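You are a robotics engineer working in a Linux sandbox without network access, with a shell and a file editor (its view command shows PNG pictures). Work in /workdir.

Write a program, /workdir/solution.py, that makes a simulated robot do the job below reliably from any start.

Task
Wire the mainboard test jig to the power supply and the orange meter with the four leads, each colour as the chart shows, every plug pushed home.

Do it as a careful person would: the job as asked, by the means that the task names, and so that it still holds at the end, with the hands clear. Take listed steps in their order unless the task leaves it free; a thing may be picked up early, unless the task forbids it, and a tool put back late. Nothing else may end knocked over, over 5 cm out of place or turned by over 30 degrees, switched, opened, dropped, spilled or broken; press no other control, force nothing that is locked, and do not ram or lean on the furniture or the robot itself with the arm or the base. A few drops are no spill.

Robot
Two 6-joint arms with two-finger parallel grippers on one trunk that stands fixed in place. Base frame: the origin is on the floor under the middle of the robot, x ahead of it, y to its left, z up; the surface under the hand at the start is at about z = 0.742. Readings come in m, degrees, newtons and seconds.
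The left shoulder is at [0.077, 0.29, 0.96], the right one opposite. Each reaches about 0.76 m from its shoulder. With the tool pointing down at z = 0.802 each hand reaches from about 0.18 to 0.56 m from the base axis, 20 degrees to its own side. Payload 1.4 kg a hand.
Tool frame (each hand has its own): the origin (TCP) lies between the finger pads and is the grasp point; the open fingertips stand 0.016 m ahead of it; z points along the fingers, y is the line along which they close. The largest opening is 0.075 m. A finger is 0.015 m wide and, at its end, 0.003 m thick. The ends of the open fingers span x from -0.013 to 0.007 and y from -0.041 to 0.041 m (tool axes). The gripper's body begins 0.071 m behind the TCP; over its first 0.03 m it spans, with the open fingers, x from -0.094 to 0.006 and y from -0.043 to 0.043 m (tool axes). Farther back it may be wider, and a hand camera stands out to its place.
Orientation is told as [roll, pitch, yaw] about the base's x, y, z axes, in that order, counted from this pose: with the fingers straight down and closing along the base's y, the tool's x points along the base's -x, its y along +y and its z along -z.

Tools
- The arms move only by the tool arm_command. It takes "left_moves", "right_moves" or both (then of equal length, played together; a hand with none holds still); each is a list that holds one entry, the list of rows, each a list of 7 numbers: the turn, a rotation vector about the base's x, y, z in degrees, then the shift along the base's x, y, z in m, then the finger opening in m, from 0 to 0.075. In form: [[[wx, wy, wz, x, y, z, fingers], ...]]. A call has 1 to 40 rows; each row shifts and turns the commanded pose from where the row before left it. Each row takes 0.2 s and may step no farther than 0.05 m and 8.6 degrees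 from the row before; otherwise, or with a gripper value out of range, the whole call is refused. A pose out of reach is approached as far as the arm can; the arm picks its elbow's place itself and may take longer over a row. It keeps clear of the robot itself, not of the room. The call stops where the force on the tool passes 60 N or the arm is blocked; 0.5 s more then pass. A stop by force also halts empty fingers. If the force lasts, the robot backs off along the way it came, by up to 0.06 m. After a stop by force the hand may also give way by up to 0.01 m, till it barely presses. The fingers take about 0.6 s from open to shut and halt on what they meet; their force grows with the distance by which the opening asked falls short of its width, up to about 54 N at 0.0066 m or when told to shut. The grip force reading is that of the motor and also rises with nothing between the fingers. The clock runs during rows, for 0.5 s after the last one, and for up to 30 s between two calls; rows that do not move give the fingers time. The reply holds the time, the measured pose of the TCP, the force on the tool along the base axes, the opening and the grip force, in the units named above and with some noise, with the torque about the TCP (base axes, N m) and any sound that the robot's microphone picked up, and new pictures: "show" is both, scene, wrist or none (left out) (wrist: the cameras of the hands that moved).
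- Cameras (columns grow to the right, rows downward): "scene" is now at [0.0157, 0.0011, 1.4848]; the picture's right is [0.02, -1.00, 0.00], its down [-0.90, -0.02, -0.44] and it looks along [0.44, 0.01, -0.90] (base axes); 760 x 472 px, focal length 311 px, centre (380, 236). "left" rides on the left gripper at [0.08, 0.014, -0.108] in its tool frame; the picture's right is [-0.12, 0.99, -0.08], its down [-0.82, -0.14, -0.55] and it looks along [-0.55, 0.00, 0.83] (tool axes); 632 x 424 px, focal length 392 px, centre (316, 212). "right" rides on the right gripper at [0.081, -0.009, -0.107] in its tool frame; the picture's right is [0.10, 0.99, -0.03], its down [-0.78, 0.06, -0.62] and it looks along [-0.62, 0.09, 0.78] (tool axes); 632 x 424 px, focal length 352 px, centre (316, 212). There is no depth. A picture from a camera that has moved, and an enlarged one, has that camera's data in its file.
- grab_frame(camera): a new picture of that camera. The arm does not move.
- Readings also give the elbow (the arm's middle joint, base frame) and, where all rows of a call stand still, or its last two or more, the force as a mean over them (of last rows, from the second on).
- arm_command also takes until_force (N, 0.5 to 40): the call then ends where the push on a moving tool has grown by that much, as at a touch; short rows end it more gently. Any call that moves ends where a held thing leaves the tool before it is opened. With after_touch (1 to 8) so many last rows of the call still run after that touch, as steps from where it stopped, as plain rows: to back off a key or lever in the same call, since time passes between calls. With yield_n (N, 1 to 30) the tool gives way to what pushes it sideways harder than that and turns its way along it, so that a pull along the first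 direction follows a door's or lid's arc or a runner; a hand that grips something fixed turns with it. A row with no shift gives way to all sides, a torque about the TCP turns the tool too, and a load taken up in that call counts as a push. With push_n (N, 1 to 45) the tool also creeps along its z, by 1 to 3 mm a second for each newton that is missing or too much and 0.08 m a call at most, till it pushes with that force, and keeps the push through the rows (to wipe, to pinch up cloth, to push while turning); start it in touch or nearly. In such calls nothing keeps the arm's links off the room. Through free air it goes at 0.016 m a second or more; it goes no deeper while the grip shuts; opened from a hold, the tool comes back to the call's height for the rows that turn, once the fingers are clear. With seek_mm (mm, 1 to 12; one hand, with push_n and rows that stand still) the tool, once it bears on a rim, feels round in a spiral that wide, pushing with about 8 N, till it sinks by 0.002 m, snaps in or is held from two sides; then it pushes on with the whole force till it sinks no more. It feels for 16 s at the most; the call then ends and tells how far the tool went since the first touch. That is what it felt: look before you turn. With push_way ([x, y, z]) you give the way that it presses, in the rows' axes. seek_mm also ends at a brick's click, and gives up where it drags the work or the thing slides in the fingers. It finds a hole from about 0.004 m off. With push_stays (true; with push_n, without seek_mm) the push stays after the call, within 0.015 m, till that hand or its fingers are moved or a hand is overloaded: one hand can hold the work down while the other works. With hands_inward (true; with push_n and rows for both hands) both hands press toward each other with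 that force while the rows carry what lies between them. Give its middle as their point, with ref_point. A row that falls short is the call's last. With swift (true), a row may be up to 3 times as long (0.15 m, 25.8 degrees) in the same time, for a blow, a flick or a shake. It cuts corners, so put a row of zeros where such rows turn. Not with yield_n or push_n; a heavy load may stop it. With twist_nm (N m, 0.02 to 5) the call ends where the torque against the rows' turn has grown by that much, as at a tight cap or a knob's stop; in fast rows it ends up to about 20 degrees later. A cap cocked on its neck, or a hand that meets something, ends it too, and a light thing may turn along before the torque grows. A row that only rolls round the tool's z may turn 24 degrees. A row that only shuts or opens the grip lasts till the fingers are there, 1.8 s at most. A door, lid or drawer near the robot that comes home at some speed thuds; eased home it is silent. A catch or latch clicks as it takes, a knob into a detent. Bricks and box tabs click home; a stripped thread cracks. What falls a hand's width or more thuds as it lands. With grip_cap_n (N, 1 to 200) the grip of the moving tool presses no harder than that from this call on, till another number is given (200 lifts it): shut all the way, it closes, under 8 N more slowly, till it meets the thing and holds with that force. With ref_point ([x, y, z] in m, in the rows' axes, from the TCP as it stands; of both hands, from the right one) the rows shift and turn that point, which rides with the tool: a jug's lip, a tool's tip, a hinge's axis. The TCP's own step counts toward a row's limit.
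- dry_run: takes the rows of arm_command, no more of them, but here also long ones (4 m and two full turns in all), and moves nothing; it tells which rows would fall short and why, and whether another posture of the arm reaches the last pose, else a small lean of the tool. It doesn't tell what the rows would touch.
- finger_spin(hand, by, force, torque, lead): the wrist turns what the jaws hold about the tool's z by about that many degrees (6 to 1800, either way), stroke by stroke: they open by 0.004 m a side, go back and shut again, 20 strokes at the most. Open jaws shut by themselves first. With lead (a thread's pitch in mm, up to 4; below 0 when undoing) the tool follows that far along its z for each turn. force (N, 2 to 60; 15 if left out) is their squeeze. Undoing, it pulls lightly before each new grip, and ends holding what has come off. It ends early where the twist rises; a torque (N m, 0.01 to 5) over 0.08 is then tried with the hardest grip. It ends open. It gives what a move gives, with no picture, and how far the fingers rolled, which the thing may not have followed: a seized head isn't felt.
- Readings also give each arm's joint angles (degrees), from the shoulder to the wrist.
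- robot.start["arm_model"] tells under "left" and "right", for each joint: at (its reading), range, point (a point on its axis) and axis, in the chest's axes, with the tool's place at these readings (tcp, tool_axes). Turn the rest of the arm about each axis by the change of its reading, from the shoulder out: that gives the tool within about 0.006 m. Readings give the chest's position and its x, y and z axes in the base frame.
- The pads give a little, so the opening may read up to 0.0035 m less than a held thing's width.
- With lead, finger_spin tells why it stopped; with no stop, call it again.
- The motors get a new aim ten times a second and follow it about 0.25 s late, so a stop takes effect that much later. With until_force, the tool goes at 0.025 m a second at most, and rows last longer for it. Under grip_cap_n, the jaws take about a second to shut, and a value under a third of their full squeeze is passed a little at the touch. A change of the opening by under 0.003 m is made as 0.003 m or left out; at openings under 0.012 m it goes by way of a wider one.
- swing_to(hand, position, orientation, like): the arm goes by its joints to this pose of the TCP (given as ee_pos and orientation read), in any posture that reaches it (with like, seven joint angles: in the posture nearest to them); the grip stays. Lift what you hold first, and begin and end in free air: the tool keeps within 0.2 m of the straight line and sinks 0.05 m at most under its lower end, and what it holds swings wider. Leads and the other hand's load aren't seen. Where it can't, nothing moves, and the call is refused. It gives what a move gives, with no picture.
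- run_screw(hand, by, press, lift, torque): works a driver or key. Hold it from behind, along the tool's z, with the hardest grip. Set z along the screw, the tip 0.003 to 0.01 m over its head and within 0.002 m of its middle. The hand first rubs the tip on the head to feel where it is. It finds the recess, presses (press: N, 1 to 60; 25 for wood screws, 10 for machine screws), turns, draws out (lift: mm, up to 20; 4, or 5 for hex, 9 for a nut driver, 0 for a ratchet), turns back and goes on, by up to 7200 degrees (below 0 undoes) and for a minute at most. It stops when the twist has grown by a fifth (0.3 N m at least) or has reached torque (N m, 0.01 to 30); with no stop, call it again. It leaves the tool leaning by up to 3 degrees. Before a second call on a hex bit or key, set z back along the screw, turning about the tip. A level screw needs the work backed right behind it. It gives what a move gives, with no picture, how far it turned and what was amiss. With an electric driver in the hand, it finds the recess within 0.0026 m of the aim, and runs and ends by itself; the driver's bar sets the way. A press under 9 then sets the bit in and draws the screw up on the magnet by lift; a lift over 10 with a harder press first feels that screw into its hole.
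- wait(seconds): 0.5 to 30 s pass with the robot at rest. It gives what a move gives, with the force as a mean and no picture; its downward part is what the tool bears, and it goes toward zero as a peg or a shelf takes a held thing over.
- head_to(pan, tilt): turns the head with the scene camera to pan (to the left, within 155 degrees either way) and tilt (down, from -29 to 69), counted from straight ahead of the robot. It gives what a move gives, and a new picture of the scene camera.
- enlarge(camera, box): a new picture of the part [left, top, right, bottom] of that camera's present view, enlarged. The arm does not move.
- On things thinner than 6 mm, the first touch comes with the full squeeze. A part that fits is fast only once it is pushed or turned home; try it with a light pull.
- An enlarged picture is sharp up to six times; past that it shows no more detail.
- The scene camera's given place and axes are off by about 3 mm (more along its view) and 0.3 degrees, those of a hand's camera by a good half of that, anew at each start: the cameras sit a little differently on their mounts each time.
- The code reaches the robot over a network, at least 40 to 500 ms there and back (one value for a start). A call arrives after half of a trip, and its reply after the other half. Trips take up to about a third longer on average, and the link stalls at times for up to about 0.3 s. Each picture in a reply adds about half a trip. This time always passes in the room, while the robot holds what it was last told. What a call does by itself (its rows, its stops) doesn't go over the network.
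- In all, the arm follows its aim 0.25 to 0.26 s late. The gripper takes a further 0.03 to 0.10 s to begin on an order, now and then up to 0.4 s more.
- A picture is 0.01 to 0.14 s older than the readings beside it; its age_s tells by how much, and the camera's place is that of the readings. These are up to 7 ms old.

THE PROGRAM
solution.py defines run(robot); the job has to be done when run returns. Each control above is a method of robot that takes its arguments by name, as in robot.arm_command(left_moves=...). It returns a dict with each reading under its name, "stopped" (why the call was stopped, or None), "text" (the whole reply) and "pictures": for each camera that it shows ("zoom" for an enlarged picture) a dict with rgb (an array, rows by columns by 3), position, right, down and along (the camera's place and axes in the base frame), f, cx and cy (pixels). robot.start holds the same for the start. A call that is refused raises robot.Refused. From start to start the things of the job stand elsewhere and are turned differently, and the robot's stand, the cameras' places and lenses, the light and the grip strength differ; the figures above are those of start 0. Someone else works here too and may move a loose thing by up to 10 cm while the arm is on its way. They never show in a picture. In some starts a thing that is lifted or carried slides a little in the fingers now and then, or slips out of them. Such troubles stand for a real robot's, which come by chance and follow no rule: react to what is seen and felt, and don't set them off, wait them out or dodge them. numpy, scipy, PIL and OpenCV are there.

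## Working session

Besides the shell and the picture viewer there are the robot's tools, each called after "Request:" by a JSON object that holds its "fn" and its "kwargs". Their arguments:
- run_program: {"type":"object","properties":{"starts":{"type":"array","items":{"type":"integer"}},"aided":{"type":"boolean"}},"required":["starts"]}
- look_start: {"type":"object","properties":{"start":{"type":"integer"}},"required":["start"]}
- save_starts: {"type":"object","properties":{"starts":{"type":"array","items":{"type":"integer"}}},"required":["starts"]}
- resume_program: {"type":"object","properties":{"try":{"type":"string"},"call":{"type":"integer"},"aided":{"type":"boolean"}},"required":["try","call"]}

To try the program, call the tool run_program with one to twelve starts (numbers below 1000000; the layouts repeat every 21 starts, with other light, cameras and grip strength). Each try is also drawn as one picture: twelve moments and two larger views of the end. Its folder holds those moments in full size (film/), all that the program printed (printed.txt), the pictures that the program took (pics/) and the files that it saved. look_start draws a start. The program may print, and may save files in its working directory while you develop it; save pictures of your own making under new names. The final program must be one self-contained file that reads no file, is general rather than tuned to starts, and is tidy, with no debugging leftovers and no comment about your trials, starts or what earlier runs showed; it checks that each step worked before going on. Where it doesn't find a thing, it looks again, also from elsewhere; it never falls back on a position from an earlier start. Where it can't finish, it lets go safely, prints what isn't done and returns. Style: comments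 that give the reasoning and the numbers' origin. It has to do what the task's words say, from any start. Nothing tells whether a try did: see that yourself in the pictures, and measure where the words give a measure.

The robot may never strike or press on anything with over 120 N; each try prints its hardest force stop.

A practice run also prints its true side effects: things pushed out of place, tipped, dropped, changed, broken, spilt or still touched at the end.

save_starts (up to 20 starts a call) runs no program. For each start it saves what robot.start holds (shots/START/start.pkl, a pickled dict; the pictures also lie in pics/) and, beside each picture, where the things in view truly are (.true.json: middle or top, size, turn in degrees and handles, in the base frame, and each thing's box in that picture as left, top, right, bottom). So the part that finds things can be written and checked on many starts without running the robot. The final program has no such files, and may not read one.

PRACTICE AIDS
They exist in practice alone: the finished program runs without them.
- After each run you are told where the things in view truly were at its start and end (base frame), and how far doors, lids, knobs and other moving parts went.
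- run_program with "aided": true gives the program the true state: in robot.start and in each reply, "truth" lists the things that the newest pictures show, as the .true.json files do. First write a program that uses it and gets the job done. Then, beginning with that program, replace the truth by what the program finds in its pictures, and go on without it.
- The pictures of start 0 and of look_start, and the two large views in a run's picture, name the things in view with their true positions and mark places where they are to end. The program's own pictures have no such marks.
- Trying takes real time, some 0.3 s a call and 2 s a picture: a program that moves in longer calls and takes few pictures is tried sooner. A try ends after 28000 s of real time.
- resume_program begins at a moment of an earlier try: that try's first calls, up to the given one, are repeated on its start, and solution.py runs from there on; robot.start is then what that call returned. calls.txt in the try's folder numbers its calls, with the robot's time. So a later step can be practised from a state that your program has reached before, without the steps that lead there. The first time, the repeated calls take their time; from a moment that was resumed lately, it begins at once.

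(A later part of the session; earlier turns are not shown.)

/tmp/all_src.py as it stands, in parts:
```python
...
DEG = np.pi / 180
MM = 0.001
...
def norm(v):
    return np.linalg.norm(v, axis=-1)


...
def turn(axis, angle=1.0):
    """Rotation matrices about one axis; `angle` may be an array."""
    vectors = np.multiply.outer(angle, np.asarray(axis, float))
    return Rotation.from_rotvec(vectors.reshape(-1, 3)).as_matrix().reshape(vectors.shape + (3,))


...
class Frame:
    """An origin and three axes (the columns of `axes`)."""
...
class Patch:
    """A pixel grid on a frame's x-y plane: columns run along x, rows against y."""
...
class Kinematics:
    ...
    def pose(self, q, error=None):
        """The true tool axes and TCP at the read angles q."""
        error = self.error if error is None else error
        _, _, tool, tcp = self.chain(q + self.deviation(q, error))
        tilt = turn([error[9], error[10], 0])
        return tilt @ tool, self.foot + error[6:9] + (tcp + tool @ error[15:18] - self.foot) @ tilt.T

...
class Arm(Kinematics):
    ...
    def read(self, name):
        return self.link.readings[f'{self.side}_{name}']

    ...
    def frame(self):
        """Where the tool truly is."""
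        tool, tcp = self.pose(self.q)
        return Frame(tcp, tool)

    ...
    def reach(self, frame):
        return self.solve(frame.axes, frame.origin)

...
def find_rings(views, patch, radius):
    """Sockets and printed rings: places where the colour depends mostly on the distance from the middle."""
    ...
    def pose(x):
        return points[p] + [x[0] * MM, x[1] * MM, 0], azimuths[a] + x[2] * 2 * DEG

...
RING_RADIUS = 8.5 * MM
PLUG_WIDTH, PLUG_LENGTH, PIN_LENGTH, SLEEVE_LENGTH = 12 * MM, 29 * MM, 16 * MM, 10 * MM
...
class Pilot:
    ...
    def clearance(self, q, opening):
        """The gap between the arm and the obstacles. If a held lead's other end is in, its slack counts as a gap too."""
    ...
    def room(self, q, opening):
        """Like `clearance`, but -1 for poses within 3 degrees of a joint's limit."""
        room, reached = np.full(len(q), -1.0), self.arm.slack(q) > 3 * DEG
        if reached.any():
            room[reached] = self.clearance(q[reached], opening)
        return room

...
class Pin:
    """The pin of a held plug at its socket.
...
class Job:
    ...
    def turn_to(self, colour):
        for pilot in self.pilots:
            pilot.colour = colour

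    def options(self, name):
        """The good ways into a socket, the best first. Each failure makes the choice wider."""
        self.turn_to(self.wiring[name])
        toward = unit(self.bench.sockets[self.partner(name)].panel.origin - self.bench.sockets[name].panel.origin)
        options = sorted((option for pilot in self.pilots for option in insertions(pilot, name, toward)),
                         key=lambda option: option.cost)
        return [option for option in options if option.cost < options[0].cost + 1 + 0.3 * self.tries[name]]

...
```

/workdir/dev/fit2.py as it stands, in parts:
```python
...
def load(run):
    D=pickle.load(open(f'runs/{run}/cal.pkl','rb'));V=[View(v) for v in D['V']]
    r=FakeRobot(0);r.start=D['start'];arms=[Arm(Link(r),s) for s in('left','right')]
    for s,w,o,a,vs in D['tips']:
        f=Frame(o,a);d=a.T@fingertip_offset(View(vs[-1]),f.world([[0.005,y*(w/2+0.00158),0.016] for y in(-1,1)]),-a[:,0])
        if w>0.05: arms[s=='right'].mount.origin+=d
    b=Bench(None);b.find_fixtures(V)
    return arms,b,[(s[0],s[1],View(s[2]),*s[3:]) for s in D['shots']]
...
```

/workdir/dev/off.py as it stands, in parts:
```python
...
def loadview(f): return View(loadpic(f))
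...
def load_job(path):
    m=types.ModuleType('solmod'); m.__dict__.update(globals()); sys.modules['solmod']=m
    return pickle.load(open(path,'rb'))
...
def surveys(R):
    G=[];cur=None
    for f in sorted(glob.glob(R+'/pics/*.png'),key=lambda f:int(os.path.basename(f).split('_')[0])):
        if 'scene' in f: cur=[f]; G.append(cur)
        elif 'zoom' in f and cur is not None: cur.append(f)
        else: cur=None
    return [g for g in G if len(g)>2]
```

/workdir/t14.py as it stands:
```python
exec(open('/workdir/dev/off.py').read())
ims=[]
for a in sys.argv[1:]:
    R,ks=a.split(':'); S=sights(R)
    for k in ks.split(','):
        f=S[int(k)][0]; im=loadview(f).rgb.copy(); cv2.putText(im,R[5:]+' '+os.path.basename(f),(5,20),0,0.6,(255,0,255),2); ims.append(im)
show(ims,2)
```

```bash
cd /workdir && grep -v '^    press\|^   task' runs/063_start92/printed.txt | cut -c1-200 | head -150; cat surv.py
```

```text
mount [-0.2398  0.5946 -0.0141]
mount [-2.3269 -0.5117  1.7602]
cal 0.37726537919031805 -0.016303117530915526 [-0.0002 -0.      0.0014 -0.0009 -0.0041] [ 0.4 -0.3  0.7  0.2  0.2  0.3  0.4 -0.5  0.1 -0.1 -1.  -0.6  0.2 -0.4  0.   0.8 -0.1 -1.2  0.1 -0.1  0.   0.2  
 -0.1 -0.   0.1 -0.  -0.1  0.3  0.3 -1.1  0.4 -1.5  0.9  0.   0.5  0.4 -1.1  0.9 -0.9  0.1  0.9  0.8 -0.3 -0.7 -1.2  0.2  0.3 -1.5  0.6 -0.6  1.3  0.2  0.4  0.4  0.1]
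KEPT s0 at call 103 t 0 cpu 22
jig TEST yellow [ 0.32 -0.14] ('right', 0.0, array([0.87, 0.  , 0.48]))
  touch -4 [ 0.8 -1.2 -0.5] [2.8, 5.5, 5.5]
  grip 0.0106 [-1.1 -2.1 -0.3] [-3.1, -2.5, 2.8]
  dangle [-0.11 -0.14  0.54] [0. 0. 0.] [-0.05  0.01  0.01] [ 70.  21.  34.  48.   4. -84.] -0.27
  dangle [ 0.36 -0.09  0.51] [-0.  0. -0.] [-0.01  0.04 -0.01] [  21.    9.   54.   45.   21. -103.] -0.32
  dangle [ 0.33 -0.09  0.36] [-0.  0.  0.] [-0.01  0.04 -0.02] [ 29.  12.  73.  43.  42. -99.] -0.48
  dangle [ 0.17 -0.11  0.21] [ 0.  0. -0.] [-0.02  0.03 -0.03] [ 54.  30.  77.  53.  56. -80.] -0.52
  ring yellow 0.42 [ 1.2 -1.1  0. ] [ 0.9 -1.3  0.2]
  ring yellow 0.55 [0.8 0.1 0. ] [ 0.5 -0.3  0.3]
    rolls -8.0 6.0
  [156] heard snap stopped None
KEPT s1 at call 170 t 0 cpu 34
jig 19 V red [ 0.21 -0.17] ('left', 0.0, array([-0.64,  0.  ,  0.77]))
  touch -4 [-0.3  1.  -1. ] [-9.2, 11.6, 17.0]
  grip 0.0107 [1.  0.2 0.3] [-3.4, 2.4, 4.4]
  dangle [-0.22 -0.1   0.54] [ 0. -0.  0.] [-0.02  0.01 -0.03] [ 52. -38.  74.  56.  70.   7.] -0.01
  dangle [-0.15 -0.12  0.51] [ 0. -0.  0.] [-0.02  0.02 -0.03] [ 25. -29.  71.  67.  77.  22.] -0.07
  dangle [-0.15 -0.12  0.36] [0. 0. 0.] [-0.03  0.01 -0.02] [ 25. -20.  98.  77.  80.  22.] -0.16
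jig 19 V: no free way was found for the left arm.
  touch 2 [1.2 1.2 1. ] [-0.7, -0.5, 2.3]
KEPT s2 at call 214 t 0 cpu 43
jig REF blue [-0.01 -0.23] ('right', 0.0, array([0.87, 0.  , 0.48]))
  touch -4 [-0.6 -0.4 -0.9] [-0.9, -4.5, 7.7]
  grip 0.0106 [ 0.3  1.1 -0.1] [3.0, -0.3, 2.5]
  dangle [ 0.4  -0.14  0.54] [0. 0. 0.] [ 0.   -0.05 -0.02] [ -1.  10.  42.  60. -28. 105.] -0.37
  dangle [ 0.31 -0.18  0.51] [ 0. -0.  0.] [ 0.01 -0.05 -0.01] [  9.  -3.  57.  65. -24. 104.] -0.47
  dangle [ 0.29 -0.17  0.36] [-0. -0.  0.] [ 0.02 -0.04 -0.02] [  7.   1.  77.  64. -41.  94.] -0.64
  dangle [ 0.11 -0.13  0.21] [ 0.  0. -0.] [ 0.03 -0.03 -0.03] [ 31.  35.  63.  75. -48.  82.] -0.69
  ring blue 0.82 [-0.4  0.7  0. ] [-0.6  0.5  0.1]
    rolls -8.0 6.0
  [308] heard snap stopped None
KEPT s3 at call 322 t 0 cpu 53
jig 19 V red [-0.13 -0.14] None
  stage left 5.85 0.064 [-0.086 -0.168  0.075 -0.139] -28 -60
  touch -1 [-0.7  0.6  1.1] [0.2, -0.3, 7.7]
  grip 0.0018 [-2.   3.1  1.7] [0.4, 0.5, 3.6]
  touch 2 [-0.2 -0.6  2.4] [-2.3, 3.3, 0.8]
KEPT s4 at call 361 t 0 cpu 60
jig 19 V red [ 0.07 -0.12] ('left', 0.0, array([-0.64,  0.  ,  0.77]))
  touch -4 [ 0.8  0.1 -0.9] [-14.4, 10.6, 24.8]
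  grip 0.0107 [ 1.6 -2.1 -0.2] [-3.2, 1.2, 3.7]
  dangle [-0.17 -0.11  0.54] [-0.  0. -0.] [-0.02  0.01 -0.03] [-21. -42.  77.  54. -15.   7.] 0.02
  dangle [-0.15 -0.12  0.51] [-0.  0. -0.] [-0.03  0.01 -0.03] [ -7. -40.  78.  56.  11.   1.] -0.09
  dangle [-0.14 -0.11  0.36] [ 0. -0.  0.] [-0.03  0.01 -0.03] [-11. -56. 116.  40.   9.   7.] -0.18
  dangle [-0.11 -0.11  0.21] [-0. -0. -0.] [-0.03  0.02 -0.02] [-23. -52. 146.  15.  -2.   7.] -0.33
  ring red 0.87 [-0.7 -0.8  0. ] [-0.6 -0.7 -0.3]
    rolls -8.0 6.0
  [415] heard snap stopped None
KEPT s5 at call 429 t 0 cpu 69
jig GND black [-0.2  -0.16] None
  stage left 6.5 0.091 [-0.211 -0.194 -0.054 -0.073] 120 66
  touch -4 [ 0.1  0.2 -0.3] [1.9, -0.7, 9.1]
  grip 0.0018 [-0.8 -0.1  0.1] [2.6, -4.0, 4.5]
  touch 2 [0.1 1.9 3. ] [-0.5, 0.2, 1.6]
KEPT s6 at call 468 t 0 cpu 76
jig GND black [-0.06 -0.07] ('left', 0.0, array([-0.64,  0.  ,  0.77]))
  touch -4 [ 1.2  0.3 -1.1] [-3.4, -0.3, 10.1]
  grip 0.0107 [ 1.   0.9 -0.6] [-1.6, 0.6, 3.7]
  dangle [ 0.18 -0.1   0.54] [ 0. -0.  0.] [-0.02 -0.04  0.  ] [ -48.   18.   32.   68.  -55. -107.] -0.28
  dangle [-0.11 -0.16  0.51] [ 0.  0. -0.] [-0.02 -0.03 -0.02] [-60. -31.  69.  80. -72. -66.] -0.15
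  dangle [-0.1  -0.16  0.36] [0. 0. 0.] [-0.03 -0.01 -0.03] [-60. -26.  94.  80. -73. -57.] -0.25
  dangle [-0.06 -0.12  0.21] [-0.  0.  0.] [-0.04 -0.02 -0.02] [-44. -12. 113.  53. -55. -58.] -0.52
  ring plain 0.9 [-0.5  1.1  0. ] [-0.6  1.   0.3]
    rolls -8.0 6.0
  [520] heard snap stopped None
KEPT s7 at call 534 t 0 cpu 83
turning supply 14.0
KEPT s8 at call 550 t 0 cpu 90
turning supply 14.0
KEPT s9 at call 566 t 0 cpu 97
supply - black [-0.09 -0.17] ('left', 0.0, array([0.96, 0.  , 0.29]))
  touch -4 [ 0.7 -1.6 -0.6] [-1.3, 10.5, 22.8]
  grip 0.0108 [ 2.7 -2.1 -0. ] [2.4, 2.9, 2.3]
  ring plain 0.86 [ 3.5 -2.   1.1] [ 1.7  0.8 -0.5]
    rolls -26.0 14.0
  [612] heard None stopped stopped in row 5 (left hand): the arm was blocked (forearm on something outside); the commanded pose is now the measured one
Easing off: stopped in row 5 (left hand): the arm was blocked (forearm on something outside); the commanded pose is now the measured one.
    gap -1.0 -0.9999515500773929 [ 67.  81.  -8. 104.  -1.   8.] [0.0207 0.1158 0.1243]
    brace False
    rolls -26.0 14.0
  [615] heard snap stopped None
  [620] heard pop, thud stopped None
KEPT s10 at call 629 t 0 cpu 104
UNSEEN ['jig 19 V']
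supply + red [-0.24 -0.15] None
  rake
KEPT s11 at call 647 t 0 cpu 112
UNSEEN ['jig 19 V']
supply + red [-0.18 -0.15] None
  rake
KEPT s12 at call 665 t 0 cpu 120
UNSEEN ['jig 19 V']
supply + red [-0.09 -0.11] ('left', 1.4, array([0.96, 0.  , 0.29]))
  touch -4 [-1.3  0.2 -0.8] [-4.8, 10.1, 23.8]
  grip 0.0107 [-0.2 -0.5 -0.2] [0.7, 7.1, 10.9]
  ring red 0.81 [ 1.6 -1.   2.5] [1.6 0.4 0.3]
    rolls -20.0 20.0
    gap -1.0 -0.9999704820513448 [ 67.  80.  -8. 106.  -2.  69.] [-0.0032  0.0565  0.1243]
    brace False
    rolls -20.0 20.0
  [735] heard snap stopped None
KEPT s13 at call 748 t 0 cpu 126
UNSEEN ['jig 19 V']
meter COM blue [ 0.3 -0.2] ('right', 0.0, array([0.87, 0.  , 0.48]))
  touch -4 [-0.4 -0.5 -0.6] [-3.1, -3.0, 4.8]
  grip 0.0107 [-0.8 -0.7  0. ] [-3.5, -2.1, 2.7]
  ring plain 0.6 [-7.4 18.7  0. ] [-9.4 17.4  1.3]
  ring plain 0.56 [ 1.8 -0.1  0. ] [ 0.7 -0.6  0.7]
    rolls -8.0 6.0
  [792] heard snap stopped None
KEPT s14 at call 806 t 0 cpu 131
UNSEEN ['jig 19 V']
meter V yellow [ 0.34 -0.09] None
  stage right 2.41 0 [ 0.342 -0.09   0.341 -0.189] 278 -82
  touch -1 [-1.8  0.9  1.7] [3.6, -0.5, 7.3]
  grip 0.0107 [-1.   0.7  2.4] [-6.2, -2.0, 1.5]
  touch 2 [ 1.1 -0.5  2.5] [-1.0, -0.6, 3.6]
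KEPT s15 at call 845 t 0 cpu 137
UNSEEN ['jig 19 V']
meter V yellow [ 0.34 -0.19] ('right', 0.0, array([0.87, 0.  , 0.48]))
  touch -4 [-1.8 -0.1 -0.3] [-1.8, -1.0, 3.8]
  grip 0.0107 [-1.6  1.1  0.2] [-3.3, -2.1, 1.5]
  ring red 0.82 [0.4 0.2 0. ] [ 0.3 -0.   0.1]
    rolls -8.0 6.0
  [890] heard snap stopped None
KEPT s16 at call 904 t 0 cpu 141
UNSEEN ['jig 19 V']
Not done: the plug in jig 19 V was not seen at the end.
                                                                                                                                                                                                        
exec(open('/workdir/dev/off.py').read())
# usage: surv.py RUN steps(comma) [scale] [cols]
R=sys.argv[1]; steps=[int(x) for x in sys.argv[2].split(',')]; s=float(sys.argv[3]) if len(sys.argv)>3 else 0.5
G=surveys(R); n=len(glob.glob(R+'/s*.pkl')); first=min(int(os.path.basename(f)[1:-4]) for f in glob.glob(R+'/s*.pkl')); G=G[-n:]
ims=[]
for k in steps:
    b=load_job(R+'/s%d.pkl'%k).bench; P=b.ground(); im=rectify([loadview(f) for f in G[k-first]],P)
    for p in b.plugs:
        cv2.circle(im,tuple(P.pixel(p.middle+0.04*heading(p.azimuth)).astype(int)),5,(0,255,0) if p.score else (255,0,255),-1)
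    cv2.putText(im,'s%d'%k,(10,100),0,1.5,(255,0,255),3); ims.append(im[50:])
show(ims,int(sys.argv[4]) if len(sys.argv)>4 else 2,s=s)
```

```bash
cd /workdir && python3 surv.py runs/063_start92 7,8,9,10 0.6 2; cat fr.py near.py dev/off.py; python3 fr.py runs/063_start92 left 605 625
```

```text
import pickle,sys,numpy as np
L=pickle.load(open('/workdir/runs/%s/log.pkl'%sys.argv[1],'rb')); side=sys.argv[2]
for i in range(int(sys.argv[3]),int(sys.argv[4])+1):
    n,a,r=L[i]
    if side+'_ee_pos' in r: print(i,n[:3],[k[0] for k in a if 'moves' in k],r[side+'_ee_pos'],r[side+'_wrist_force'],r[side+'_wrist_torque'],r[side+'_grip_width'],np.round(r[side+'_joint angles']).astype(int).tolist(),r.get('heard') or '',(r['stopped'] or '')[30:75])
exec(open('/workdir/dev/off.py').read())
import re
names=['jig','board','tabs','meter','dial','cradle','supply','knob','knob']
for a in sys.argv[1:]:
    R,side,call=a.split(':'); call=int(call); R='/workdir/runs/'+R
    ks=[(m[1],int(m[2])) for m in re.finditer(r'KEPT (s\d+) at call (\d+)',open(R+'/printed.txt').read())]
    k=[n for n,c in ks if c<call][-1]
    job=load_job(R+'/%s.pkl'%k); L=pickle.load(open(R+'/log.pkl','rb'))
    job.link.readings=L[call][2]; p=job.pilots[side=='right']; b=job.bench
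    C,r=p.spheres(p.arm.q[None],PLUG_WIDTH); C=C[0]
    N=names+list(b.wired)+['lying']*len([x for x in b.plugs if x.score and x.colour!=p.colour])+['bench','wall','side','shelf','chart','plate','mast','shoulder']
    out=sorted([((bx.distance(C)-r).min(),n,int((bx.distance(C)-r).argmin())-len(r)) for n,bx in zip(N,p.obstacles())])[:5]
    print(a,k,[(round(d*1e3),n,i) for d,n,i in out])
import sys,json,glob,os,pickle,time
import numpy as np, cv2
np.set_printoptions(precision=4,suppress=True,linewidth=220)
_src=''.join(open(f).read() for f in sorted(glob.glob('/workdir/src/*.py')))
open('/tmp/all_src.py','w').write(_src)
exec(compile(_src,'/tmp/all_src.py','exec'))
def loadpic(f):
    p=json.load(open(f[:-4]+'.json')); p['rgb']=cv2.imread(f)[...,::-1].copy(); return p
def loadview(f): return View(loadpic(f))
def show(ims,cols=2,out='/workdir/view/a.png',s=1):
    ims=[i if i.ndim==3 else np.dstack([i]*3) for i in ims]
    ims=[np.clip(i,0,255).astype(np.uint8) for i in ims]
    if s!=1: ims=[cv2.resize(i,None,fx=s,fy=s,interpolation=cv2.INTER_AREA if s<1 else cv2.INTER_CUBIC) for i in ims]
    h=max(i.shape[0] for i in ims);w=max(i.shape[1] for i in ims)
    ims=[np.pad(i,((0,h-i.shape[0]),(0,w-i.shape[1]),(0,0))) for i in ims]
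    while len(ims)%cols: ims.append(ims[0]*0)
    cv2.imwrite(out,np.vstack([np.hstack(ims[i:i+cols]) for i in range(0,len(ims),cols)])[...,::-1])
def survey_data(n,run='020'):
    d=f'/workdir/runs/{run}_start{n}'
    Z=[loadview(f) for f in sorted(glob.glob(d+'/pics/*zoom.png'))]
    whole=loadview(sorted(glob.glob(d+'/pics/*scene.png'))[-1])
    log=pickle.load(open(d+'/log.pkl','rb'))
    return whole,Z,log[4][2]['truth']
def shot_truth(n):
    j=json.load(open(glob.glob(f'/workdir/shots/{n%21}/**/*scene*.true.json',recursive=True)[0])); return j if isinstance(j,list) else j.get('things',j)
def bench_of(n):
    whole,Z,truth=survey_data(n)
    b=Bench(None); b.height=np.median([t['foot_top_z'][0] for t in truth if 'plug' in t['name']])
    V=[whole]+Z; b.find_fixtures(V); b.wiring=b.read_chart(V); b.survey(V)
    return b,V,truth
def overlay(b):
    P=b.ground(); im=np.full(P.shape+(3,),200.0)
    for c,m in b.maps.items(): im+=m[...,None]*(np.array(LEAD_COLOURS[c])*140-im)
    im=np.uint8(im)
    for p in b.plugs:
        a=P.pixel(p.middle).astype(int);e=P.pixel(p.middle+0.04*heading(p.azimuth)).astype(int)
        cv2.line(im,tuple(a),tuple(e),(0,160,0),2);cv2.putText(im,'%.2f'%p.score,tuple(a+[0,-15]),0,0.8,(150,0,150),2)
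    return im
class FakeRobot:
    class Refused(Exception): pass
    def __init__(s,n): s.start=pickle.load(open(f'/workdir/shots/{n%21}/start.pkl','rb'))
def fake_arm(n,side):
    class A(Arm):
        fq=Arm.PARK
        @property
        def q(s): return s.fq
        def move(s,path,rest=0): s.path=path; s.fq=path[-1]
    return A(Link(FakeRobot(n)),side)
def scat(x,y,c=None,w=270,h=170,yr=None,line=False):
    im=np.full((h,w,3),255,np.uint8);x=np.asarray(x);y=np.asarray(y);y0,y1=(y.min(),y.max()) if yr is None else (np.median(y)-yr,np.median(y)+yr)
    P=np.c_[10+(w-20)*(x-x.min())/(np.ptp(x)+1e-9),h-14-(h-28)*(y-y0)/(y1-y0+1e-9)].astype(int)
    for i,p in enumerate(P): cv2.circle(im,tuple(p),3,(220,0,0) if c is None or c[i] else (0,0,220),-1)
    if line: cv2.polylines(im,[P.astype(np.int32)],False,(0,0,0))
    cv2.putText(im,'x %.2f..%.2f y %.2f..%.2f'%(x.min(),x.max(),y0,y1),(3,11),0,0.38,(0,0,0));im[-1]=0;im[:,-1]=0;return im
def bench_any(n):
    if n!=10: return bench_of(n or 21)[0]
    V=[loadview(f) for f in sorted(glob.glob(f'/workdir/runs/021_start10/pics/*.png'))[3:12]]
    b=Bench(None);b.height=0.741;b.find_fixtures(V);b.wiring=b.read_chart(V);b.survey(V);return b
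def benches():
    if not os.path.exists('/tmp/benches.pkl'):
        B=[bench_any(n) for n in range(11)]
        for b in B: b.views=None
        pickle.dump(B,open('/tmp/benches.pkl','wb'))
    return pickle.load(open('/tmp/benches.pkl','rb'))
import types
def load_job(path):
    m=types.ModuleType('solmod'); m.__dict__.update(globals()); sys.modules['solmod']=m
    return pickle.load(open(path,'rb'))
def sights(R):
    fs=sorted(glob.glob(R+"/pics/*.png"),key=lambda f:int(os.path.basename(f).split("_")[0]))
    return [(a,b) for a,b in zip(fs,fs[1:]) if ('left' in a or 'right' in a) and 'zoom' in b][4:]
def surveys(R):
    G=[];cur=None
    for f in sorted(glob.glob(R+'/pics/*.png'),key=lambda f:int(os.path.basename(f).split('_')[0])):
        if 'scene' in f: cur=[f]; G.append(cur)
        elif 'zoom' in f and cur is not None: cur.append(f)
        else: cur=None
    return [g for g in G if len(g)>2]Traceback (most recent call last):
  File "/workdir/fr.py", line 2, in <module>
    L=pickle.load(open('/workdir/runs/%s/log.pkl'%sys.argv[1],'rb')); side=sys.argv[2]
                  ~~~~^^^^^^^^^^^^^^^^^^^^^^^^^^^^^^^^^^^^^^^^^^^^^
FileNotFoundError: [Errno 2] No such file or directory: '/workdir/runs/runs/063_start92/log.pkl'
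```

View /workdir/view/a.png

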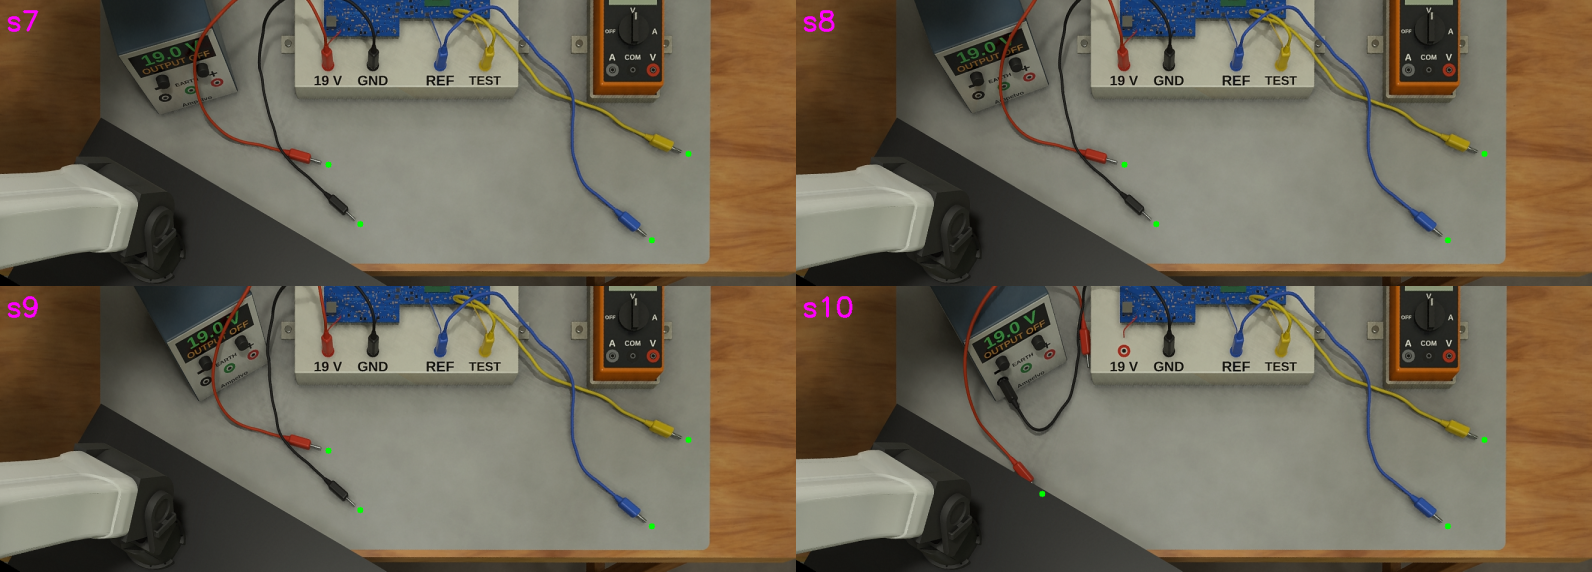

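```bash
cd /workdir && python3 fr.py 063_start92 left 605 625; python3 near.py 063_start92:left:612 063_start92:left:617 063_start92:left:618 063_start92:left:619; ls runs/063_start92 runs/063_start92/film; sed -n '612,626p' runs/063_start92/calls.txt | cut -c1-200; python3 t14.py runs/063_start92:4,5
```

```text
605 arm ['l'] [0.2596, 0.346, 0.79] [-1.5, -0.3, 0.7] [-0.03, 0.08, 0.06] 0.0106 [20, 41, 0, 124, 60, 115, -97]  
606 arm ['l'] [0.2597, 0.3471, 0.7895] [-0.8, -0.5, 0.5] [-0.04, 0.05, 0.06] 0.0106 [20, 41, 0, 124, 60, 116, -97]  
607 arm ['l'] [0.2613, 0.3492, 0.7891] [-4.1, -2.2, 4.4] [0.09, 0.01, 0.07] 0.0106 [19, 41, 0, 124, 59, 116, -98]  
608 arm ['l'] [0.2632, 0.3524, 0.7892] [-5.5, -1.4, 4.7] [0.12, -0.03, 0.02] 0.0106 [18, 41, 0, 124, 59, 116, -98]  
609 arm ['l'] [0.2638, 0.3541, 0.7889] [-4.5, -3.4, 7.5] [0.16, -0.06, 0.04] 0.0106 [18, 41, 0, 124, 60, 117, -99]  
610 arm ['l'] [0.2649, 0.3547, 0.7894] [-6.3, -2.3, 4.6] [0.13, -0.01, 0.1] 0.0106 [17, 41, 0, 124, 60, 117, -99]  
611 arm ['l'] [0.2653, 0.3561, 0.7889] [-5.3, -3.5, 6.9] [0.11, -0.05, 0.1] 0.0106 [17, 41, 0, 124, 60, 117, -100]  
612 arm ['l'] [0.266, 0.3549, 0.7879] [-1.4, 1.9, 0.1] [-0.03, 0.2, 0.11] 0.0106 [18, 52, 0, 114, 72, 118, -97]  the arm was blocked (forearm on something out
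613 arm ['l'] [0.2644, 0.3558, 0.7891] [1.4, -2.9, -1.3] [-0.04, 0.04, 0.07] 0.0106 [18, 41, 0, 124, 59, 118, -98]  
614 arm ['l'] [0.2657, 0.3566, 0.7886] [-2.8, -3.5, 5.5] [0.06, -0.01, 0.09] 0.0106 [17, 41, 0, 124, 59, 118, -99]  
615 arm ['l'] [0.2665, 0.3576, 0.7888] [-5.3, -6.9, 7.0] [0.15, -0.04, -0.01] 0.0106 [17, 41, 0, 124, 59, 118, -99] snap 
616 arm ['l'] [0.2656, 0.3571, 0.7893] [2.8, -2.7, -1.1] [-0.05, 0.03, 0.06] 0.0106 [17, 41, 0, 124, 59, 118, -99]  
617 arm ['l'] [0.2656, 0.357, 0.7895] [1.1, -1.3, -2.0] [-0.05, 0.03, 0.04] 0.0186 [18, 41, 0, 124, 59, 118, -99]  
618 arm ['l'] [0.3154, 0.296, 0.8536] [-1.9, 2.0, -1.0] [-0.04, 0.03, -0.02] 0.0186 [25, 40, 0, 104, 82, 113, -93]  
619 arm ['l'] [0.3155, 0.2961, 0.863] [0.3, -0.6, -2.3] [0.01, 0.01, -0.04] 0.0186 [25, 39, 0, 104, 84, 113, -93]  
620 arm ['l'] [0.2726, 0.2988, 1.2509] [0.0, -0.9, 3.0] [0.04, 0.07, 0.01] 0.0186 [1, -28, 0, 72, 75, 91, 0] pop, thud 
621 hea [] [0.2726, 0.2988, 1.2509] [0.5, -0.1, 1.2] [-0.01, 0.03, 0.0] 0.0186 [1, -28, 0, 72, 75, 91, 0]  
063_start92:left:612 s9 [(-17, 'jig', -1), (-2, 'jig GND', -1), (1, 'bench', -1), (10, 'knob', -101), (10, 'jig 19 V', -1)]
063_start92:left:617 s9 [(8, 'jig GND', -1), (8, 'knob', -101), (10, 'supply', -9), (13, 'jig 19 V', -1), (15, 'jig', -1)]
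063_start92:left:618 s9 [(32, 'knob', -124), (37, 'supply', -124), (39, 'jig 19 V', -15), (48, 'jig REF', -1), (56, 'jig GND', -15)]
063_start92:left:619 s9 [(36, 'knob', -124), (37, 'supply', -124), (48, 'jig 19 V', -15), (55, 'jig REF', -1), (63, 'jig GND', -15)]
runs/063_start92:
calls.txt
film
film.png
hang_1_0.jpg
hang_2_0.jpg
hang_3_0.jpg
hang_5_0.jpg
hang_7_0.jpg
log.pkl
pics
printed.txt
s0.pkl
s1.pkl
s10.pkl
s11.pkl
s12.pkl
s13.pkl
s14.pkl
s15.pkl
s16.pkl
s2.pkl
s3.pkl
s4.pkl
s5.pkl
s6.pkl
s7.pkl
s8.pkl
s9.pkl
solution.py

runs/063_start92/film:
00_0s.png
01_79s.png
02_168s.png
03_265s.png
04_479s.png
05_672s.png
06_879s.png
07_1067s.png
08_1303s.png
09_1485s.png
10_1651s.png
11_1757s.png
612 1203.2 s arm_command
613 1204.7 s arm_command
614 1209.4 s arm_command
615 1213.1 s arm_command
616 1214.3 s arm_command
617 1215.8 s arm_command
618 1218.5 s arm_command
619 1220.4 s arm_command
620 1227.6 s arm_command
621 1229.0 s head_to
622 1229.4 s enlarge
623 1229.9 s enlarge
624 1230.4 s enlarge
625 1230.9 s enlarge
626 1231.4 s enlarge
```

View /workdir/view/a.png

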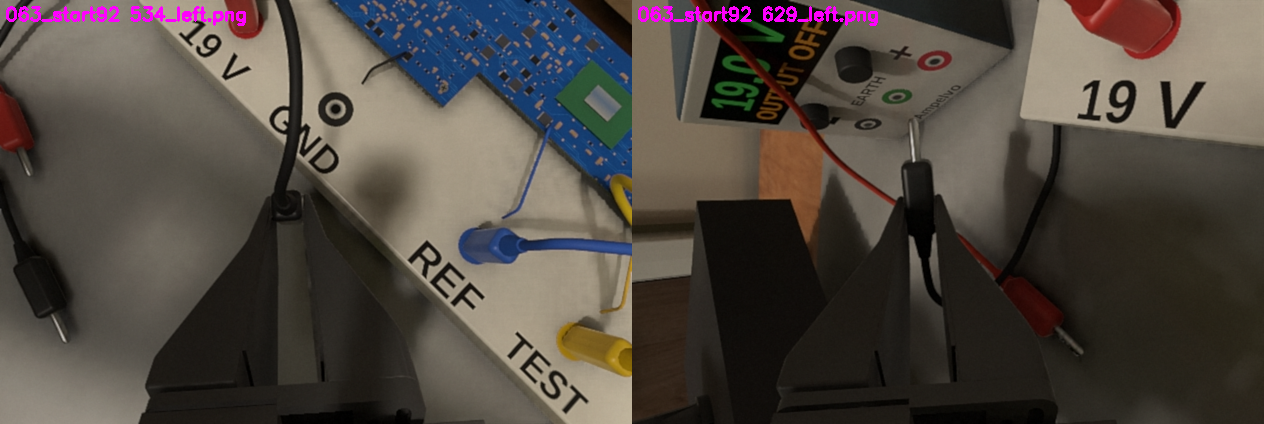

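```bash
cd /workdir && cat > t21.py <<'E'
exec(open('/workdir/dev/off.py').read())
R='/workdir/runs/063_start92'
job=load_job(R+'/s9.pkl'); L=pickle.load(open(R+'/log.pkl','rb'))
job.link.readings=L[611][2]; p=job.pilots[0]; b=job.bench; job.turn_to('black')
F=p.arm.frame(); ax=-b.sockets['supply -'].panel.axes[:,2]; o=b.sockets['supply -'].panel.origin
print(np.degrees(p.arm.q).round(), np.degrees(p.arm.limits).round().T)
for r in range(-40,41,6):
    T=turn(ax,r*DEG); q=p.arm.reach(Frame(o+T@(F.origin-o),T@F.axes))
    print(r,np.degrees(q).round(),(p.clearance(q[None],PLUG_WIDTH)*1e3).round(),p.room(q[None],PLUG_WIDTH))
job.link.readings=L[612][2]; print(np.degrees(p.arm.q).round())
job.link.readings=L[566][2]
ins=job.options('supply -')[0]; print(ins.cost,ins.hold.axes[0])
p.hold=ins.hold; job.link.snaps=0
pin=Pin(ins,o,5)
for r in range(-40,41,6):
    q=p.arm.reach(pin.pose([12,0,0],r)); print(r,np.degrees(q).round(),(p.clearance(q[None],PLUG_WIDTH)*1e3).round())
E
python3 t21.py
```

```text
[-17.  41. 110.  73. -27.  99.] [[-100.  -88.   18.  -74.  -88. -118.]
 [ 100.  118.  161.  102.   88.  118.]]
-40 [-10.   4. 143.  34. -19. 111.] [-14.] [-0.0142]
-34 [-12.   9. 138.  40. -21. 109.] [-8.] [-0.008]
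-28 [-13.  15. 133.  46. -23. 107.] [-3.] [-0.0034]
-22 [-14.  21. 128.  52. -24. 105.] [1.] [0.0014]
-16 [-15.  26. 123.  58. -25. 104.] [6.] [0.0064]
-10 [-16.  32. 118.  64. -26. 102.] [9.] [0.0087]
-4 [-17.  37. 113.  69. -27. 100.] [8.] [0.0075]
2 [-17.  43. 108.  75. -27.  99.] [3.] [0.0032]
8 [-18.  48. 104.  81. -28.  98.] [-7.] [-0.0071]
14 [-18.  54.  99.  87. -28.  96.] [-19.] [-0.0195]
20 [-19.  59.  94.  92. -28.  95.] [-25.] [-0.0246]
26 [-19.  65.  90.  98. -29.  93.] [-43.] [-0.0428]
32 [-19.  70.  86. 104. -29.  92.] [-61.] [-1.]
38 [-19.  75.  82. 109. -29.  91.] [-78.] [-1.]
[-18.  52. 100.  86. -27.  97.]Traceback (most recent call last):
  File "/workdir/t21.py", line 12, in <module>
    ins=job.options('supply -')[0]; print(ins.cost,ins.hold.axes[0])
        ~~~~~~~~~~~^^^^^^^^^^^^
  File "/tmp/all_src.py", line 1699, in options
    options = sorted((option for pilot in self.pilots for option in insertions(pilot, name, toward)),
                     key=lambda option: option.cost)
  File "/tmp/all_src.py", line 1699, in <genexpr>
    options = sorted((option for pilot in self.pilots for option in insertions(pilot, name, toward)),
                                                                    ~~~~~~~~~~^^^^^^^^^^^^^^^^^^^^^
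  File "/tmp/all_src.py", line 1160, in insertions
    room = np.min([pilot.room(q, PLUG_WIDTH + 3 * MM) for q in poses], axis=0)
                   ~~~~~~~~~~^^^^^^^^^^^^^^^^^^^^^^^^
  File "/tmp/all_src.py", line 939, in room
    room[reached] = self.clearance(q[reached], opening)
                    ~~~~~~~~~~~~~~^^^^^^^^^^^^^^^^^^^^^
  File "/tmp/all_src.py", line 927, in clearance
    if not self.mate.parked():
           ~~~~~~~~~~~~~~~~^^
  File "/tmp/all_src.py", line 893, in parked
    return np.abs(self.arm.q - Arm.PARK).max() < 10 * DEG
                  ^^^^^^^^^^
  File "/tmp/all_src.py", line 335, in q
    frame = self.read_frame()
  File "/tmp/all_src.py", line 329, in read_frame
    axes = Rotation.from_euler('xyz', self.read('orientation'), degrees=True).as_matrix()
                                      ~~~~~~~~~^^^^^^^^^^^^^^^
  File "/tmp/all_src.py", line 326, in read
    return self.link.readings[f'{self.side}_{name}']
           ~~~~~~~~~~~~~~~~~~^^^^^^^^^^^^^^^^^^^^^^^
KeyError: 'right_orientation'
```

```bash
cd /workdir && cat > t22.py <<'E'
exec(open('/workdir/dev/off.py').read())
out=[]
for R in sys.argv[1:]:
    G=surveys(R); n=len(glob.glob(R+'/s*.pkl')); G=G[-n:]
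    for k in range(0,n,1):
        job=load_job(R+'/s%d.pkl'%k); b=job.bench; V=[loadview(f) for f in G[k]]
        for name in job.wiring:
            s=b.sockets[name]
            rings=[r for r in find_rings(V,Patch(s.panel,(-0.02,0.02),(-0.02,0.02),0.8*MM),b.scale*RING_RADIUS) if norm(r.point-s.panel.origin)<(8 if 'supply' in name else 4)*MM]
            out.append((R[-3:],k,name,name in b.wired,round(float(max([r.score for r in rings],default=0)),2),name in b.unseen))
for dev in ('jig','meter','supply'):
    for w in (True,False):
        v=np.array([o[4] for o in out if dev in o[2] and o[3]==w]); print(dev,w,len(v),np.percentile(v,[0,5,25,50,75,95,99,100]).round(2))
print([o for o in out if o[3] and (o[4]>0.5 or o[5])])
E
time python3 t22.py runs/063_start92 runs/063_start87 runs/063_start89 runs/063_start84 runs/063_start90 runs/063_start93
```

```text
jig True 290 [0.   0.   0.58 0.6  0.61 0.62 0.87 0.87]
jig False 70 [0.86 0.86 0.88 0.89 0.91 0.93 0.93 0.93]
meter True 34 [0.   0.   0.   0.4  0.41 0.44 0.47 0.48]
meter False 146 [0.   0.   0.7  0.76 0.85 0.9  0.9  0.9 ]
supply True 84 [0.   0.   0.   0.36 0.51 0.6  0.61 0.62]
supply False 96 [0.   0.   0.76 0.79 0.83 0.85 0.85 0.86]
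[('t92', 1, 'jig TEST', True, 0.59, False), ('t92', 2, 'jig TEST', True, 0.59, False), ('t92', 3, 'jig REF', True, 0.59, False), ('t92', 3, 'jig TEST', True, 0.6, False), ('t92', 4, 'jig REF', True, 0.59, False), ('t92', 4, 'jig TEST', True, 0.6, False), ('t92', 5, 'jig 19 V', True, 0.59, False), ('t92', 5, 'jig REF', True, 0.58, False), ('t92', 5, 'jig TEST', True, 0.6, False), ('t92', 6, 'jig 19 V', True, 0.59, False), ('t92', 6, 'jig REF', True, 0.59, False), ('t92', 6, 'jig TEST', True, 0.61, False), ('t92', 7, 'jig 19 V', True, 0.58, False), ('t92', 7, 'jig GND', True, 0.59, False), ('t92', 7, 'jig REF', True, 0.59, False), ('t92', 7, 'jig TEST', True, 0.6, False), ('t92', 8, 'jig 19 V', True, 0.58, False), ('t92', 8, 'jig GND', True, 0.59, False), ('t92', 8, 'jig REF', True, 0.59, False), ('t92', 8, 'jig TEST', True, 0.6, False), ('t92', 9, 'jig 19 V', True, 0.58, False), ('t92', 9, 'jig GND', True, 0.59, False), ('t92', 9, 'jig REF', True, 0.59, False), ('t92', 9, 'jig TEST', True, 0.6, False), ('t92', 10, 'supply -', True, 0.57, False), ('t92', 10, 'jig 19 V', True, 0.87, True), ('t92', 10, 'jig GND', True, 0.59, False), ('t92', 10, 'jig REF', True, 0.6, False), ('t92', 10, 'jig TEST', True, 0.6, False), ('t92', 11, 'jig 19 V', True, 0.87, True), ('t92', 11, 'jig GND', True, 0.6, False), ('t92', 11, 'jig REF', True, 0.59, False), ('t92', 11, 'jig TEST', True, 0.6, False), ('t92', 12, 'supply -', True, 0.56, False), ('t92', 12, 'jig 19 V', True, 0.87, True), ('t92', 12, 'jig GND', True, 0.6, False), ('t92', 12, 'jig REF', True, 0.59, False), ('t92', 12, 'jig TEST', True, 0.6, False), ('t92', 13, 'supply -', True, 0.57, False), ('t92', 13, 'jig 19 V', True, 0.87, True), ('t92', 13, 'jig GND', True, 0.6, False), ('t92', 13, 'jig REF', True, 0.6, False), ('t92', 13,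 'jig TEST', True, 0.59, False), ('t92', 14, 'supply -', True, 0.55, False), ('t92', 14, 'jig 19 V', True, 0.87, True), ('t92', 14, 'jig GND', True, 0.6, False), ('t92', 14, 'jig REF', True, 0.6, False), ('t92', 14, 'jig TEST', True, 0.6, False), ('t92', 15, 'supply -', True, 0.56, False), ('t92', 15, 'jig 19 V', True, 0.87, True), ('t92', 15, 'jig GND', True, 0.6, False), ('t92', 15, 'jig REF', True, 0.6, False), ('t92', 15, 'jig TEST', True, 0.6, False), ('t92', 16, 'supply -', True, 0.55, False), ('t92', 16, 'jig 19 V', True, 0.87, True), ('t92', 16, 'jig GND', True, 0.6, False), ('t92', 16, 'jig REF', True, 0.6, False), ('t92', 16, 'jig TEST', True, 0.6, False), ('t87', 1, 'jig GND', True, 0.61, False), ('t87', 2, 'jig 19 V', True, 0.61, False), ('t87', 2, 'jig GND', True, 0.62, False), ('t87', 3, 'jig 19 V', True, 0.62, False), ('t87', 3, 'jig GND', True, 0.61, False), ('t87', 3, 'jig REF', True, 0.61, False), ('t87', 4, 'jig 19 V', True, 0.61, False), ('t87', 4, 'jig GND', True, 0.62, False), ('t87', 4, 'jig REF', True, 0.6, False), ('t87', 4, 'jig TEST', True, 0.61, False), ('t87', 5, 'jig 19 V', True, 0.62, False), ('t87', 5, 'jig GND', True, 0.61, False), ('t87', 5, 'jig REF', True, 0.61, False), ('t87', 5, 'jig TEST', True, 0.6, False), ('t87', 6, 'jig 19 V', True, 0.62, False), ('t87', 6, 'jig GND', True, 0.61, False), ('t87', 6, 'jig REF', True, 0.6, False), ('t87', 6, 'jig TEST', True, 0.61, False), ('t87', 7, 'jig GND', True, 0.62, False), ('t87', 7, 'jig REF', True, 0.61, False), ('t87', 7, 'jig TEST', True, 0.61, False), ('t87', 8, 'jig GND', True, 0.62, False), ('t87', 8, 'jig REF', True, 0.62, False), ('t87', 8, 'jig TEST', True, 0.58, False), ('t87', 9, 'jig GND', True, 0.62, False), ('t87', 9, 'jig REF', True, 0.61, False), ('t87', 9, 'jig TEST', True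, 0.59, False), ('t87', 10, 'jig GND', True, 0.62, False), ('t87', 10, 'jig REF', True, 0.61, False), ('t87', 11, 'jig GND', True, 0.62, False), ('t87', 11, 'jig REF', True, 0.61, False), ('t87', 12, 'jig GND', True, 0.62, False), ('t87', 12, 'jig REF', True, 0.61, False), ('t87', 13, 'jig GND', True, 0.62, False), ('t87', 13, 'jig REF', True, 0.62, False), ('t87', 14, 'jig GND', True, 0.62, False), ('t87', 14, 'jig REF', True, 0.62, False), ('t87', 14, 'jig TEST', True, 0.6, False), ('t87', 15, 'jig GND', True, 0.62, False), ('t87', 15, 'jig REF', True, 0.62, False), ('t87', 15, 'jig TEST', True, 0.6, False), ('t87', 16, 'jig GND', True, 0.61, False), ('t87', 17, 'jig GND', True, 0.62, False), ('t87', 17, 'jig REF', True, 0.51, False), ('t87', 17, 'jig TEST', True, 0.58, False), ('t87', 18, 'jig GND', True, 0.62, False), ('t87', 18, 'jig TEST', True, 0.57, False), ('t87', 19, 'jig GND', True, 0.62, False), ('t87', 19, 'jig REF', True, 0.52, False), ('t87', 19, 'jig TEST', True, 0.57, False), ('t87', 20, 'jig GND', True, 0.62, False), ('t87', 20, 'jig REF', True, 0.62, False), ('t87', 21, 'jig GND', True, 0.62, False), ('t87', 21, 'jig REF', True, 0.61, False), ('t87', 22, 'jig GND', True, 0.62, False), ('t87', 22, 'jig REF', True, 0.61, False), ('t87', 22, 'meter COM', True, 0.0, True), ('t87', 23, 'jig GND', True, 0.61, False), ('t87', 23, 'jig REF', True, 0.61, False), ('t87', 24, 'jig GND', True, 0.62, False), ('t87', 24, 'jig REF', True, 0.61, False), ('t87', 24, 'meter COM', True, 0.0, True), ('t89', 1, 'jig GND', True, 0.6, False), ('t89', 2, 'jig GND', True, 0.6, False), ('t89', 2, 'jig TEST', True, 0.62, False), ('t89', 3, 'jig GND', True, 0.6, False), ('t89', 3, 'jig REF', True, 0.6, False), ('t89', 3, 'jig TEST', True, 0.6, False), ('t89', 4, 'jig GND', True,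 0.6, False), ('t89', 4, 'jig REF', True, 0.6, False), ('t89', 4, 'jig TEST', True, 0.61, False), ('t89', 5, 'jig 19 V', True, 0.63, False), ('t89', 5, 'jig GND', True, 0.6, False), ('t89', 5, 'jig REF', True, 0.6, False), ('t89', 5, 'jig TEST', True, 0.61, False), ('t89', 6, 'jig 19 V', True, 0.62, False), ('t89', 6, 'jig GND', True, 0.6, False), ('t89', 6, 'jig REF', True, 0.6, False), ('t89', 6, 'jig TEST', True, 0.62, False), ('t89', 7, 'jig 19 V', True, 0.62, False), ('t89', 7, 'jig GND', True, 0.6, False), ('t89', 7, 'jig REF', True, 0.6, False), ('t89', 7, 'jig TEST', True, 0.62, False), ('t89', 8, 'jig 19 V', True, 0.63, False), ('t89', 8, 'jig GND', True, 0.6, False), ('t89', 8, 'jig REF', True, 0.6, False), ('t89', 8, 'jig TEST', True, 0.61, False), ('t89', 9, 'supply -', True, 0.6, False), ('t89', 9, 'jig 19 V', True, 0.61, False), ('t89', 9, 'jig GND', True, 0.6, False), ('t89', 9, 'jig REF', True, 0.6, False), ('t89', 9, 'jig TEST', True, 0.61, False), ('t89', 10, 'supply -', True, 0.6, False), ('t89', 10, 'jig 19 V', True, 0.62, False), ('t89', 10, 'jig GND', True, 0.59, False), ('t89', 10, 'jig REF', True, 0.6, False), ('t89', 10, 'jig TEST', True, 0.61, False), ('t89', 11, 'supply -', True, 0.6, False), ('t89', 11, 'jig 19 V', True, 0.62, False), ('t89', 11, 'jig GND', True, 0.6, False), ('t89', 11, 'jig REF', True, 0.6, False), ('t89', 11, 'jig TEST', True, 0.61, False), ('t84', 1, 'jig GND', True, 0.61, False), ('t84', 2, 'jig GND', True, 0.61, False), ('t84', 2, 'jig REF', True, 0.6, False), ('t84', 3, 'jig GND', True, 0.61, False), ('t84', 3, 'jig REF', True, 0.6, False), ('t84', 4, 'jig 19 V', True, 0.57, False), ('t84', 4, 'jig GND', True, 0.6, False), ('t84', 4, 'jig REF', True, 0.6, False), ('t84', 5, 'jig 19 V', True, 0.57, False), ('t84', 5, 'jig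 GND', True, 0.6, False), ('t84', 5, 'jig REF', True, 0.6, False), ('t84', 6, 'jig 19 V', True, 0.57, False), ('t84', 6, 'jig GND', True, 0.6, False), ('t84', 6, 'jig REF', True, 0.6, False), ('t84', 6, 'jig TEST', True, 0.56, False), ('t84', 7, 'jig 19 V', True, 0.61, False), ('t84', 7, 'jig TEST', True, 0.56, False), ('t84', 8, 'jig 19 V', True, 0.59, False), ('t84', 8, 'jig GND', True, 0.6, False), ('t84', 8, 'jig REF', True, 0.6, False), ('t84', 8, 'jig TEST', True, 0.56, False), ('t84', 9, 'jig 19 V', True, 0.6, False), ('t84', 9, 'jig GND', True, 0.6, False), ('t84', 9, 'jig REF', True, 0.6, False), ('t84', 9, 'jig TEST', True, 0.56, False), ('t84', 10, 'supply +', True, 0.51, False), ('t84', 10, 'jig GND', True, 0.6, False), ('t84', 10, 'jig REF', True, 0.6, False), ('t84', 10, 'jig TEST', True, 0.56, False), ('t84', 11, 'supply -', True, 0.58, False), ('t84', 11, 'jig GND', True, 0.6, False), ('t84', 11, 'jig REF', True, 0.6, False), ('t84', 11, 'jig TEST', True, 0.56, False), ('t84', 12, 'supply -', True, 0.58, False), ('t84', 12, 'jig GND', True, 0.6, False), ('t84', 12, 'jig REF', True, 0.6, False), ('t84', 12, 'jig TEST', True, 0.56, False), ('t84', 13, 'supply -', True, 0.58, False), ('t84', 13, 'jig GND', True, 0.6, False), ('t84', 13, 'jig REF', True, 0.6, False), ('t84', 13, 'jig TEST', True, 0.56, False), ('t84', 14, 'supply -', True, 0.58, False), ('t84', 14, 'jig GND', True, 0.6, False), ('t84', 14, 'jig REF', True, 0.6, False), ('t84', 14, 'jig TEST', True, 0.56, False), ('t90', 1, 'jig REF', True, 0.61, False), ('t90', 2, 'jig 19 V', True, 0.6, False), ('t90', 2, 'jig REF', True, 0.61, False), ('t90', 3, 'jig 19 V', True, 0.61, False), ('t90', 3, 'jig GND', True, 0.61, False), ('t90', 3, 'jig REF', True, 0.61, False), ('t90', 4, 'jig 19 V', True, 0.6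, False), ('t90', 4, 'jig GND', True, 0.61, False), ('t90', 4, 'jig REF', True, 0.6, False), ('t90', 4, 'jig TEST', True, 0.6, False), ('t90', 5, 'supply -', True, 0.52, False), ('t90', 5, 'jig GND', True, 0.62, False), ('t90', 5, 'jig REF', True, 0.6, False), ('t90', 5, 'jig TEST', True, 0.61, False), ('t90', 6, 'supply -', True, 0.51, False), ('t90', 6, 'jig GND', True, 0.62, False), ('t90', 6, 'jig REF', True, 0.6, False), ('t90', 6, 'jig TEST', True, 0.61, False), ('t90', 7, 'supply -', True, 0.51, False), ('t90', 7, 'jig GND', True, 0.62, False), ('t90', 7, 'jig REF', True, 0.6, False), ('t90', 7, 'jig TEST', True, 0.61, False), ('t90', 8, 'supply -', True, 0.51, False), ('t90', 8, 'jig GND', True, 0.62, False), ('t90', 8, 'jig REF', True, 0.61, False), ('t90', 8, 'jig TEST', True, 0.61, False), ('t90', 9, 'jig GND', True, 0.62, False), ('t90', 9, 'jig REF', True, 0.61, False), ('t90', 9, 'jig TEST', True, 0.62, False), ('t90', 10, 'jig GND', True, 0.62, False), ('t90', 10, 'jig REF', True, 0.6, False), ('t90', 10, 'jig TEST', True, 0.63, False), ('t93', 2, 'jig TEST', True, 0.58, False), ('t93', 3, 'jig GND', True, 0.61, False), ('t93', 3, 'jig TEST', True, 0.58, False), ('t93', 4, 'jig GND', True, 0.61, False), ('t93', 4, 'jig REF', True, 0.6, False), ('t93', 4, 'jig TEST', True, 0.57, False), ('t93', 5, 'supply -', True, 0.62, False), ('t93', 5, 'jig GND', True, 0.61, False), ('t93', 5, 'jig REF', True, 0.6, False), ('t93', 5, 'jig TEST', True, 0.57, False), ('t93', 6, 'supply -', True, 0.6, False), ('t93', 6, 'jig 19 V', True, 0.61, False), ('t93', 6, 'jig GND', True, 0.6, False), ('t93', 6, 'jig REF', True, 0.6, False), ('t93', 6, 'jig TEST', True, 0.58, False), ('t93', 7, 'supply -', True, 0.61, False), ('t93', 7, 'supply +', True, 0.52, False), ('t93', 7, 'jig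 19 V', True, 0.61, False), ('t93', 7, 'jig GND', True, 0.61, False), ('t93', 7, 'jig REF', True, 0.6, False), ('t93', 7, 'jig TEST', True, 0.57, False), ('t93', 8, 'supply -', True, 0.61, False), ('t93', 8, 'supply +', True, 0.53, False), ('t93', 8, 'jig 19 V', True, 0.61, False), ('t93', 8, 'jig GND', True, 0.61, False), ('t93', 8, 'jig REF', True, 0.6, False), ('t93', 8, 'jig TEST', True, 0.58, False), ('t93', 9, 'supply -', True, 0.61, False), ('t93', 9, 'supply +', True, 0.51, False), ('t93', 9, 'jig 19 V', True, 0.61, False), ('t93', 9, 'jig GND', True, 0.6, False), ('t93', 9, 'jig REF', True, 0.59, False), ('t93', 9, 'jig TEST', True, 0.58, False)]
real	0m23.594s
user	0m19.097s
sys	0m1.045s
```

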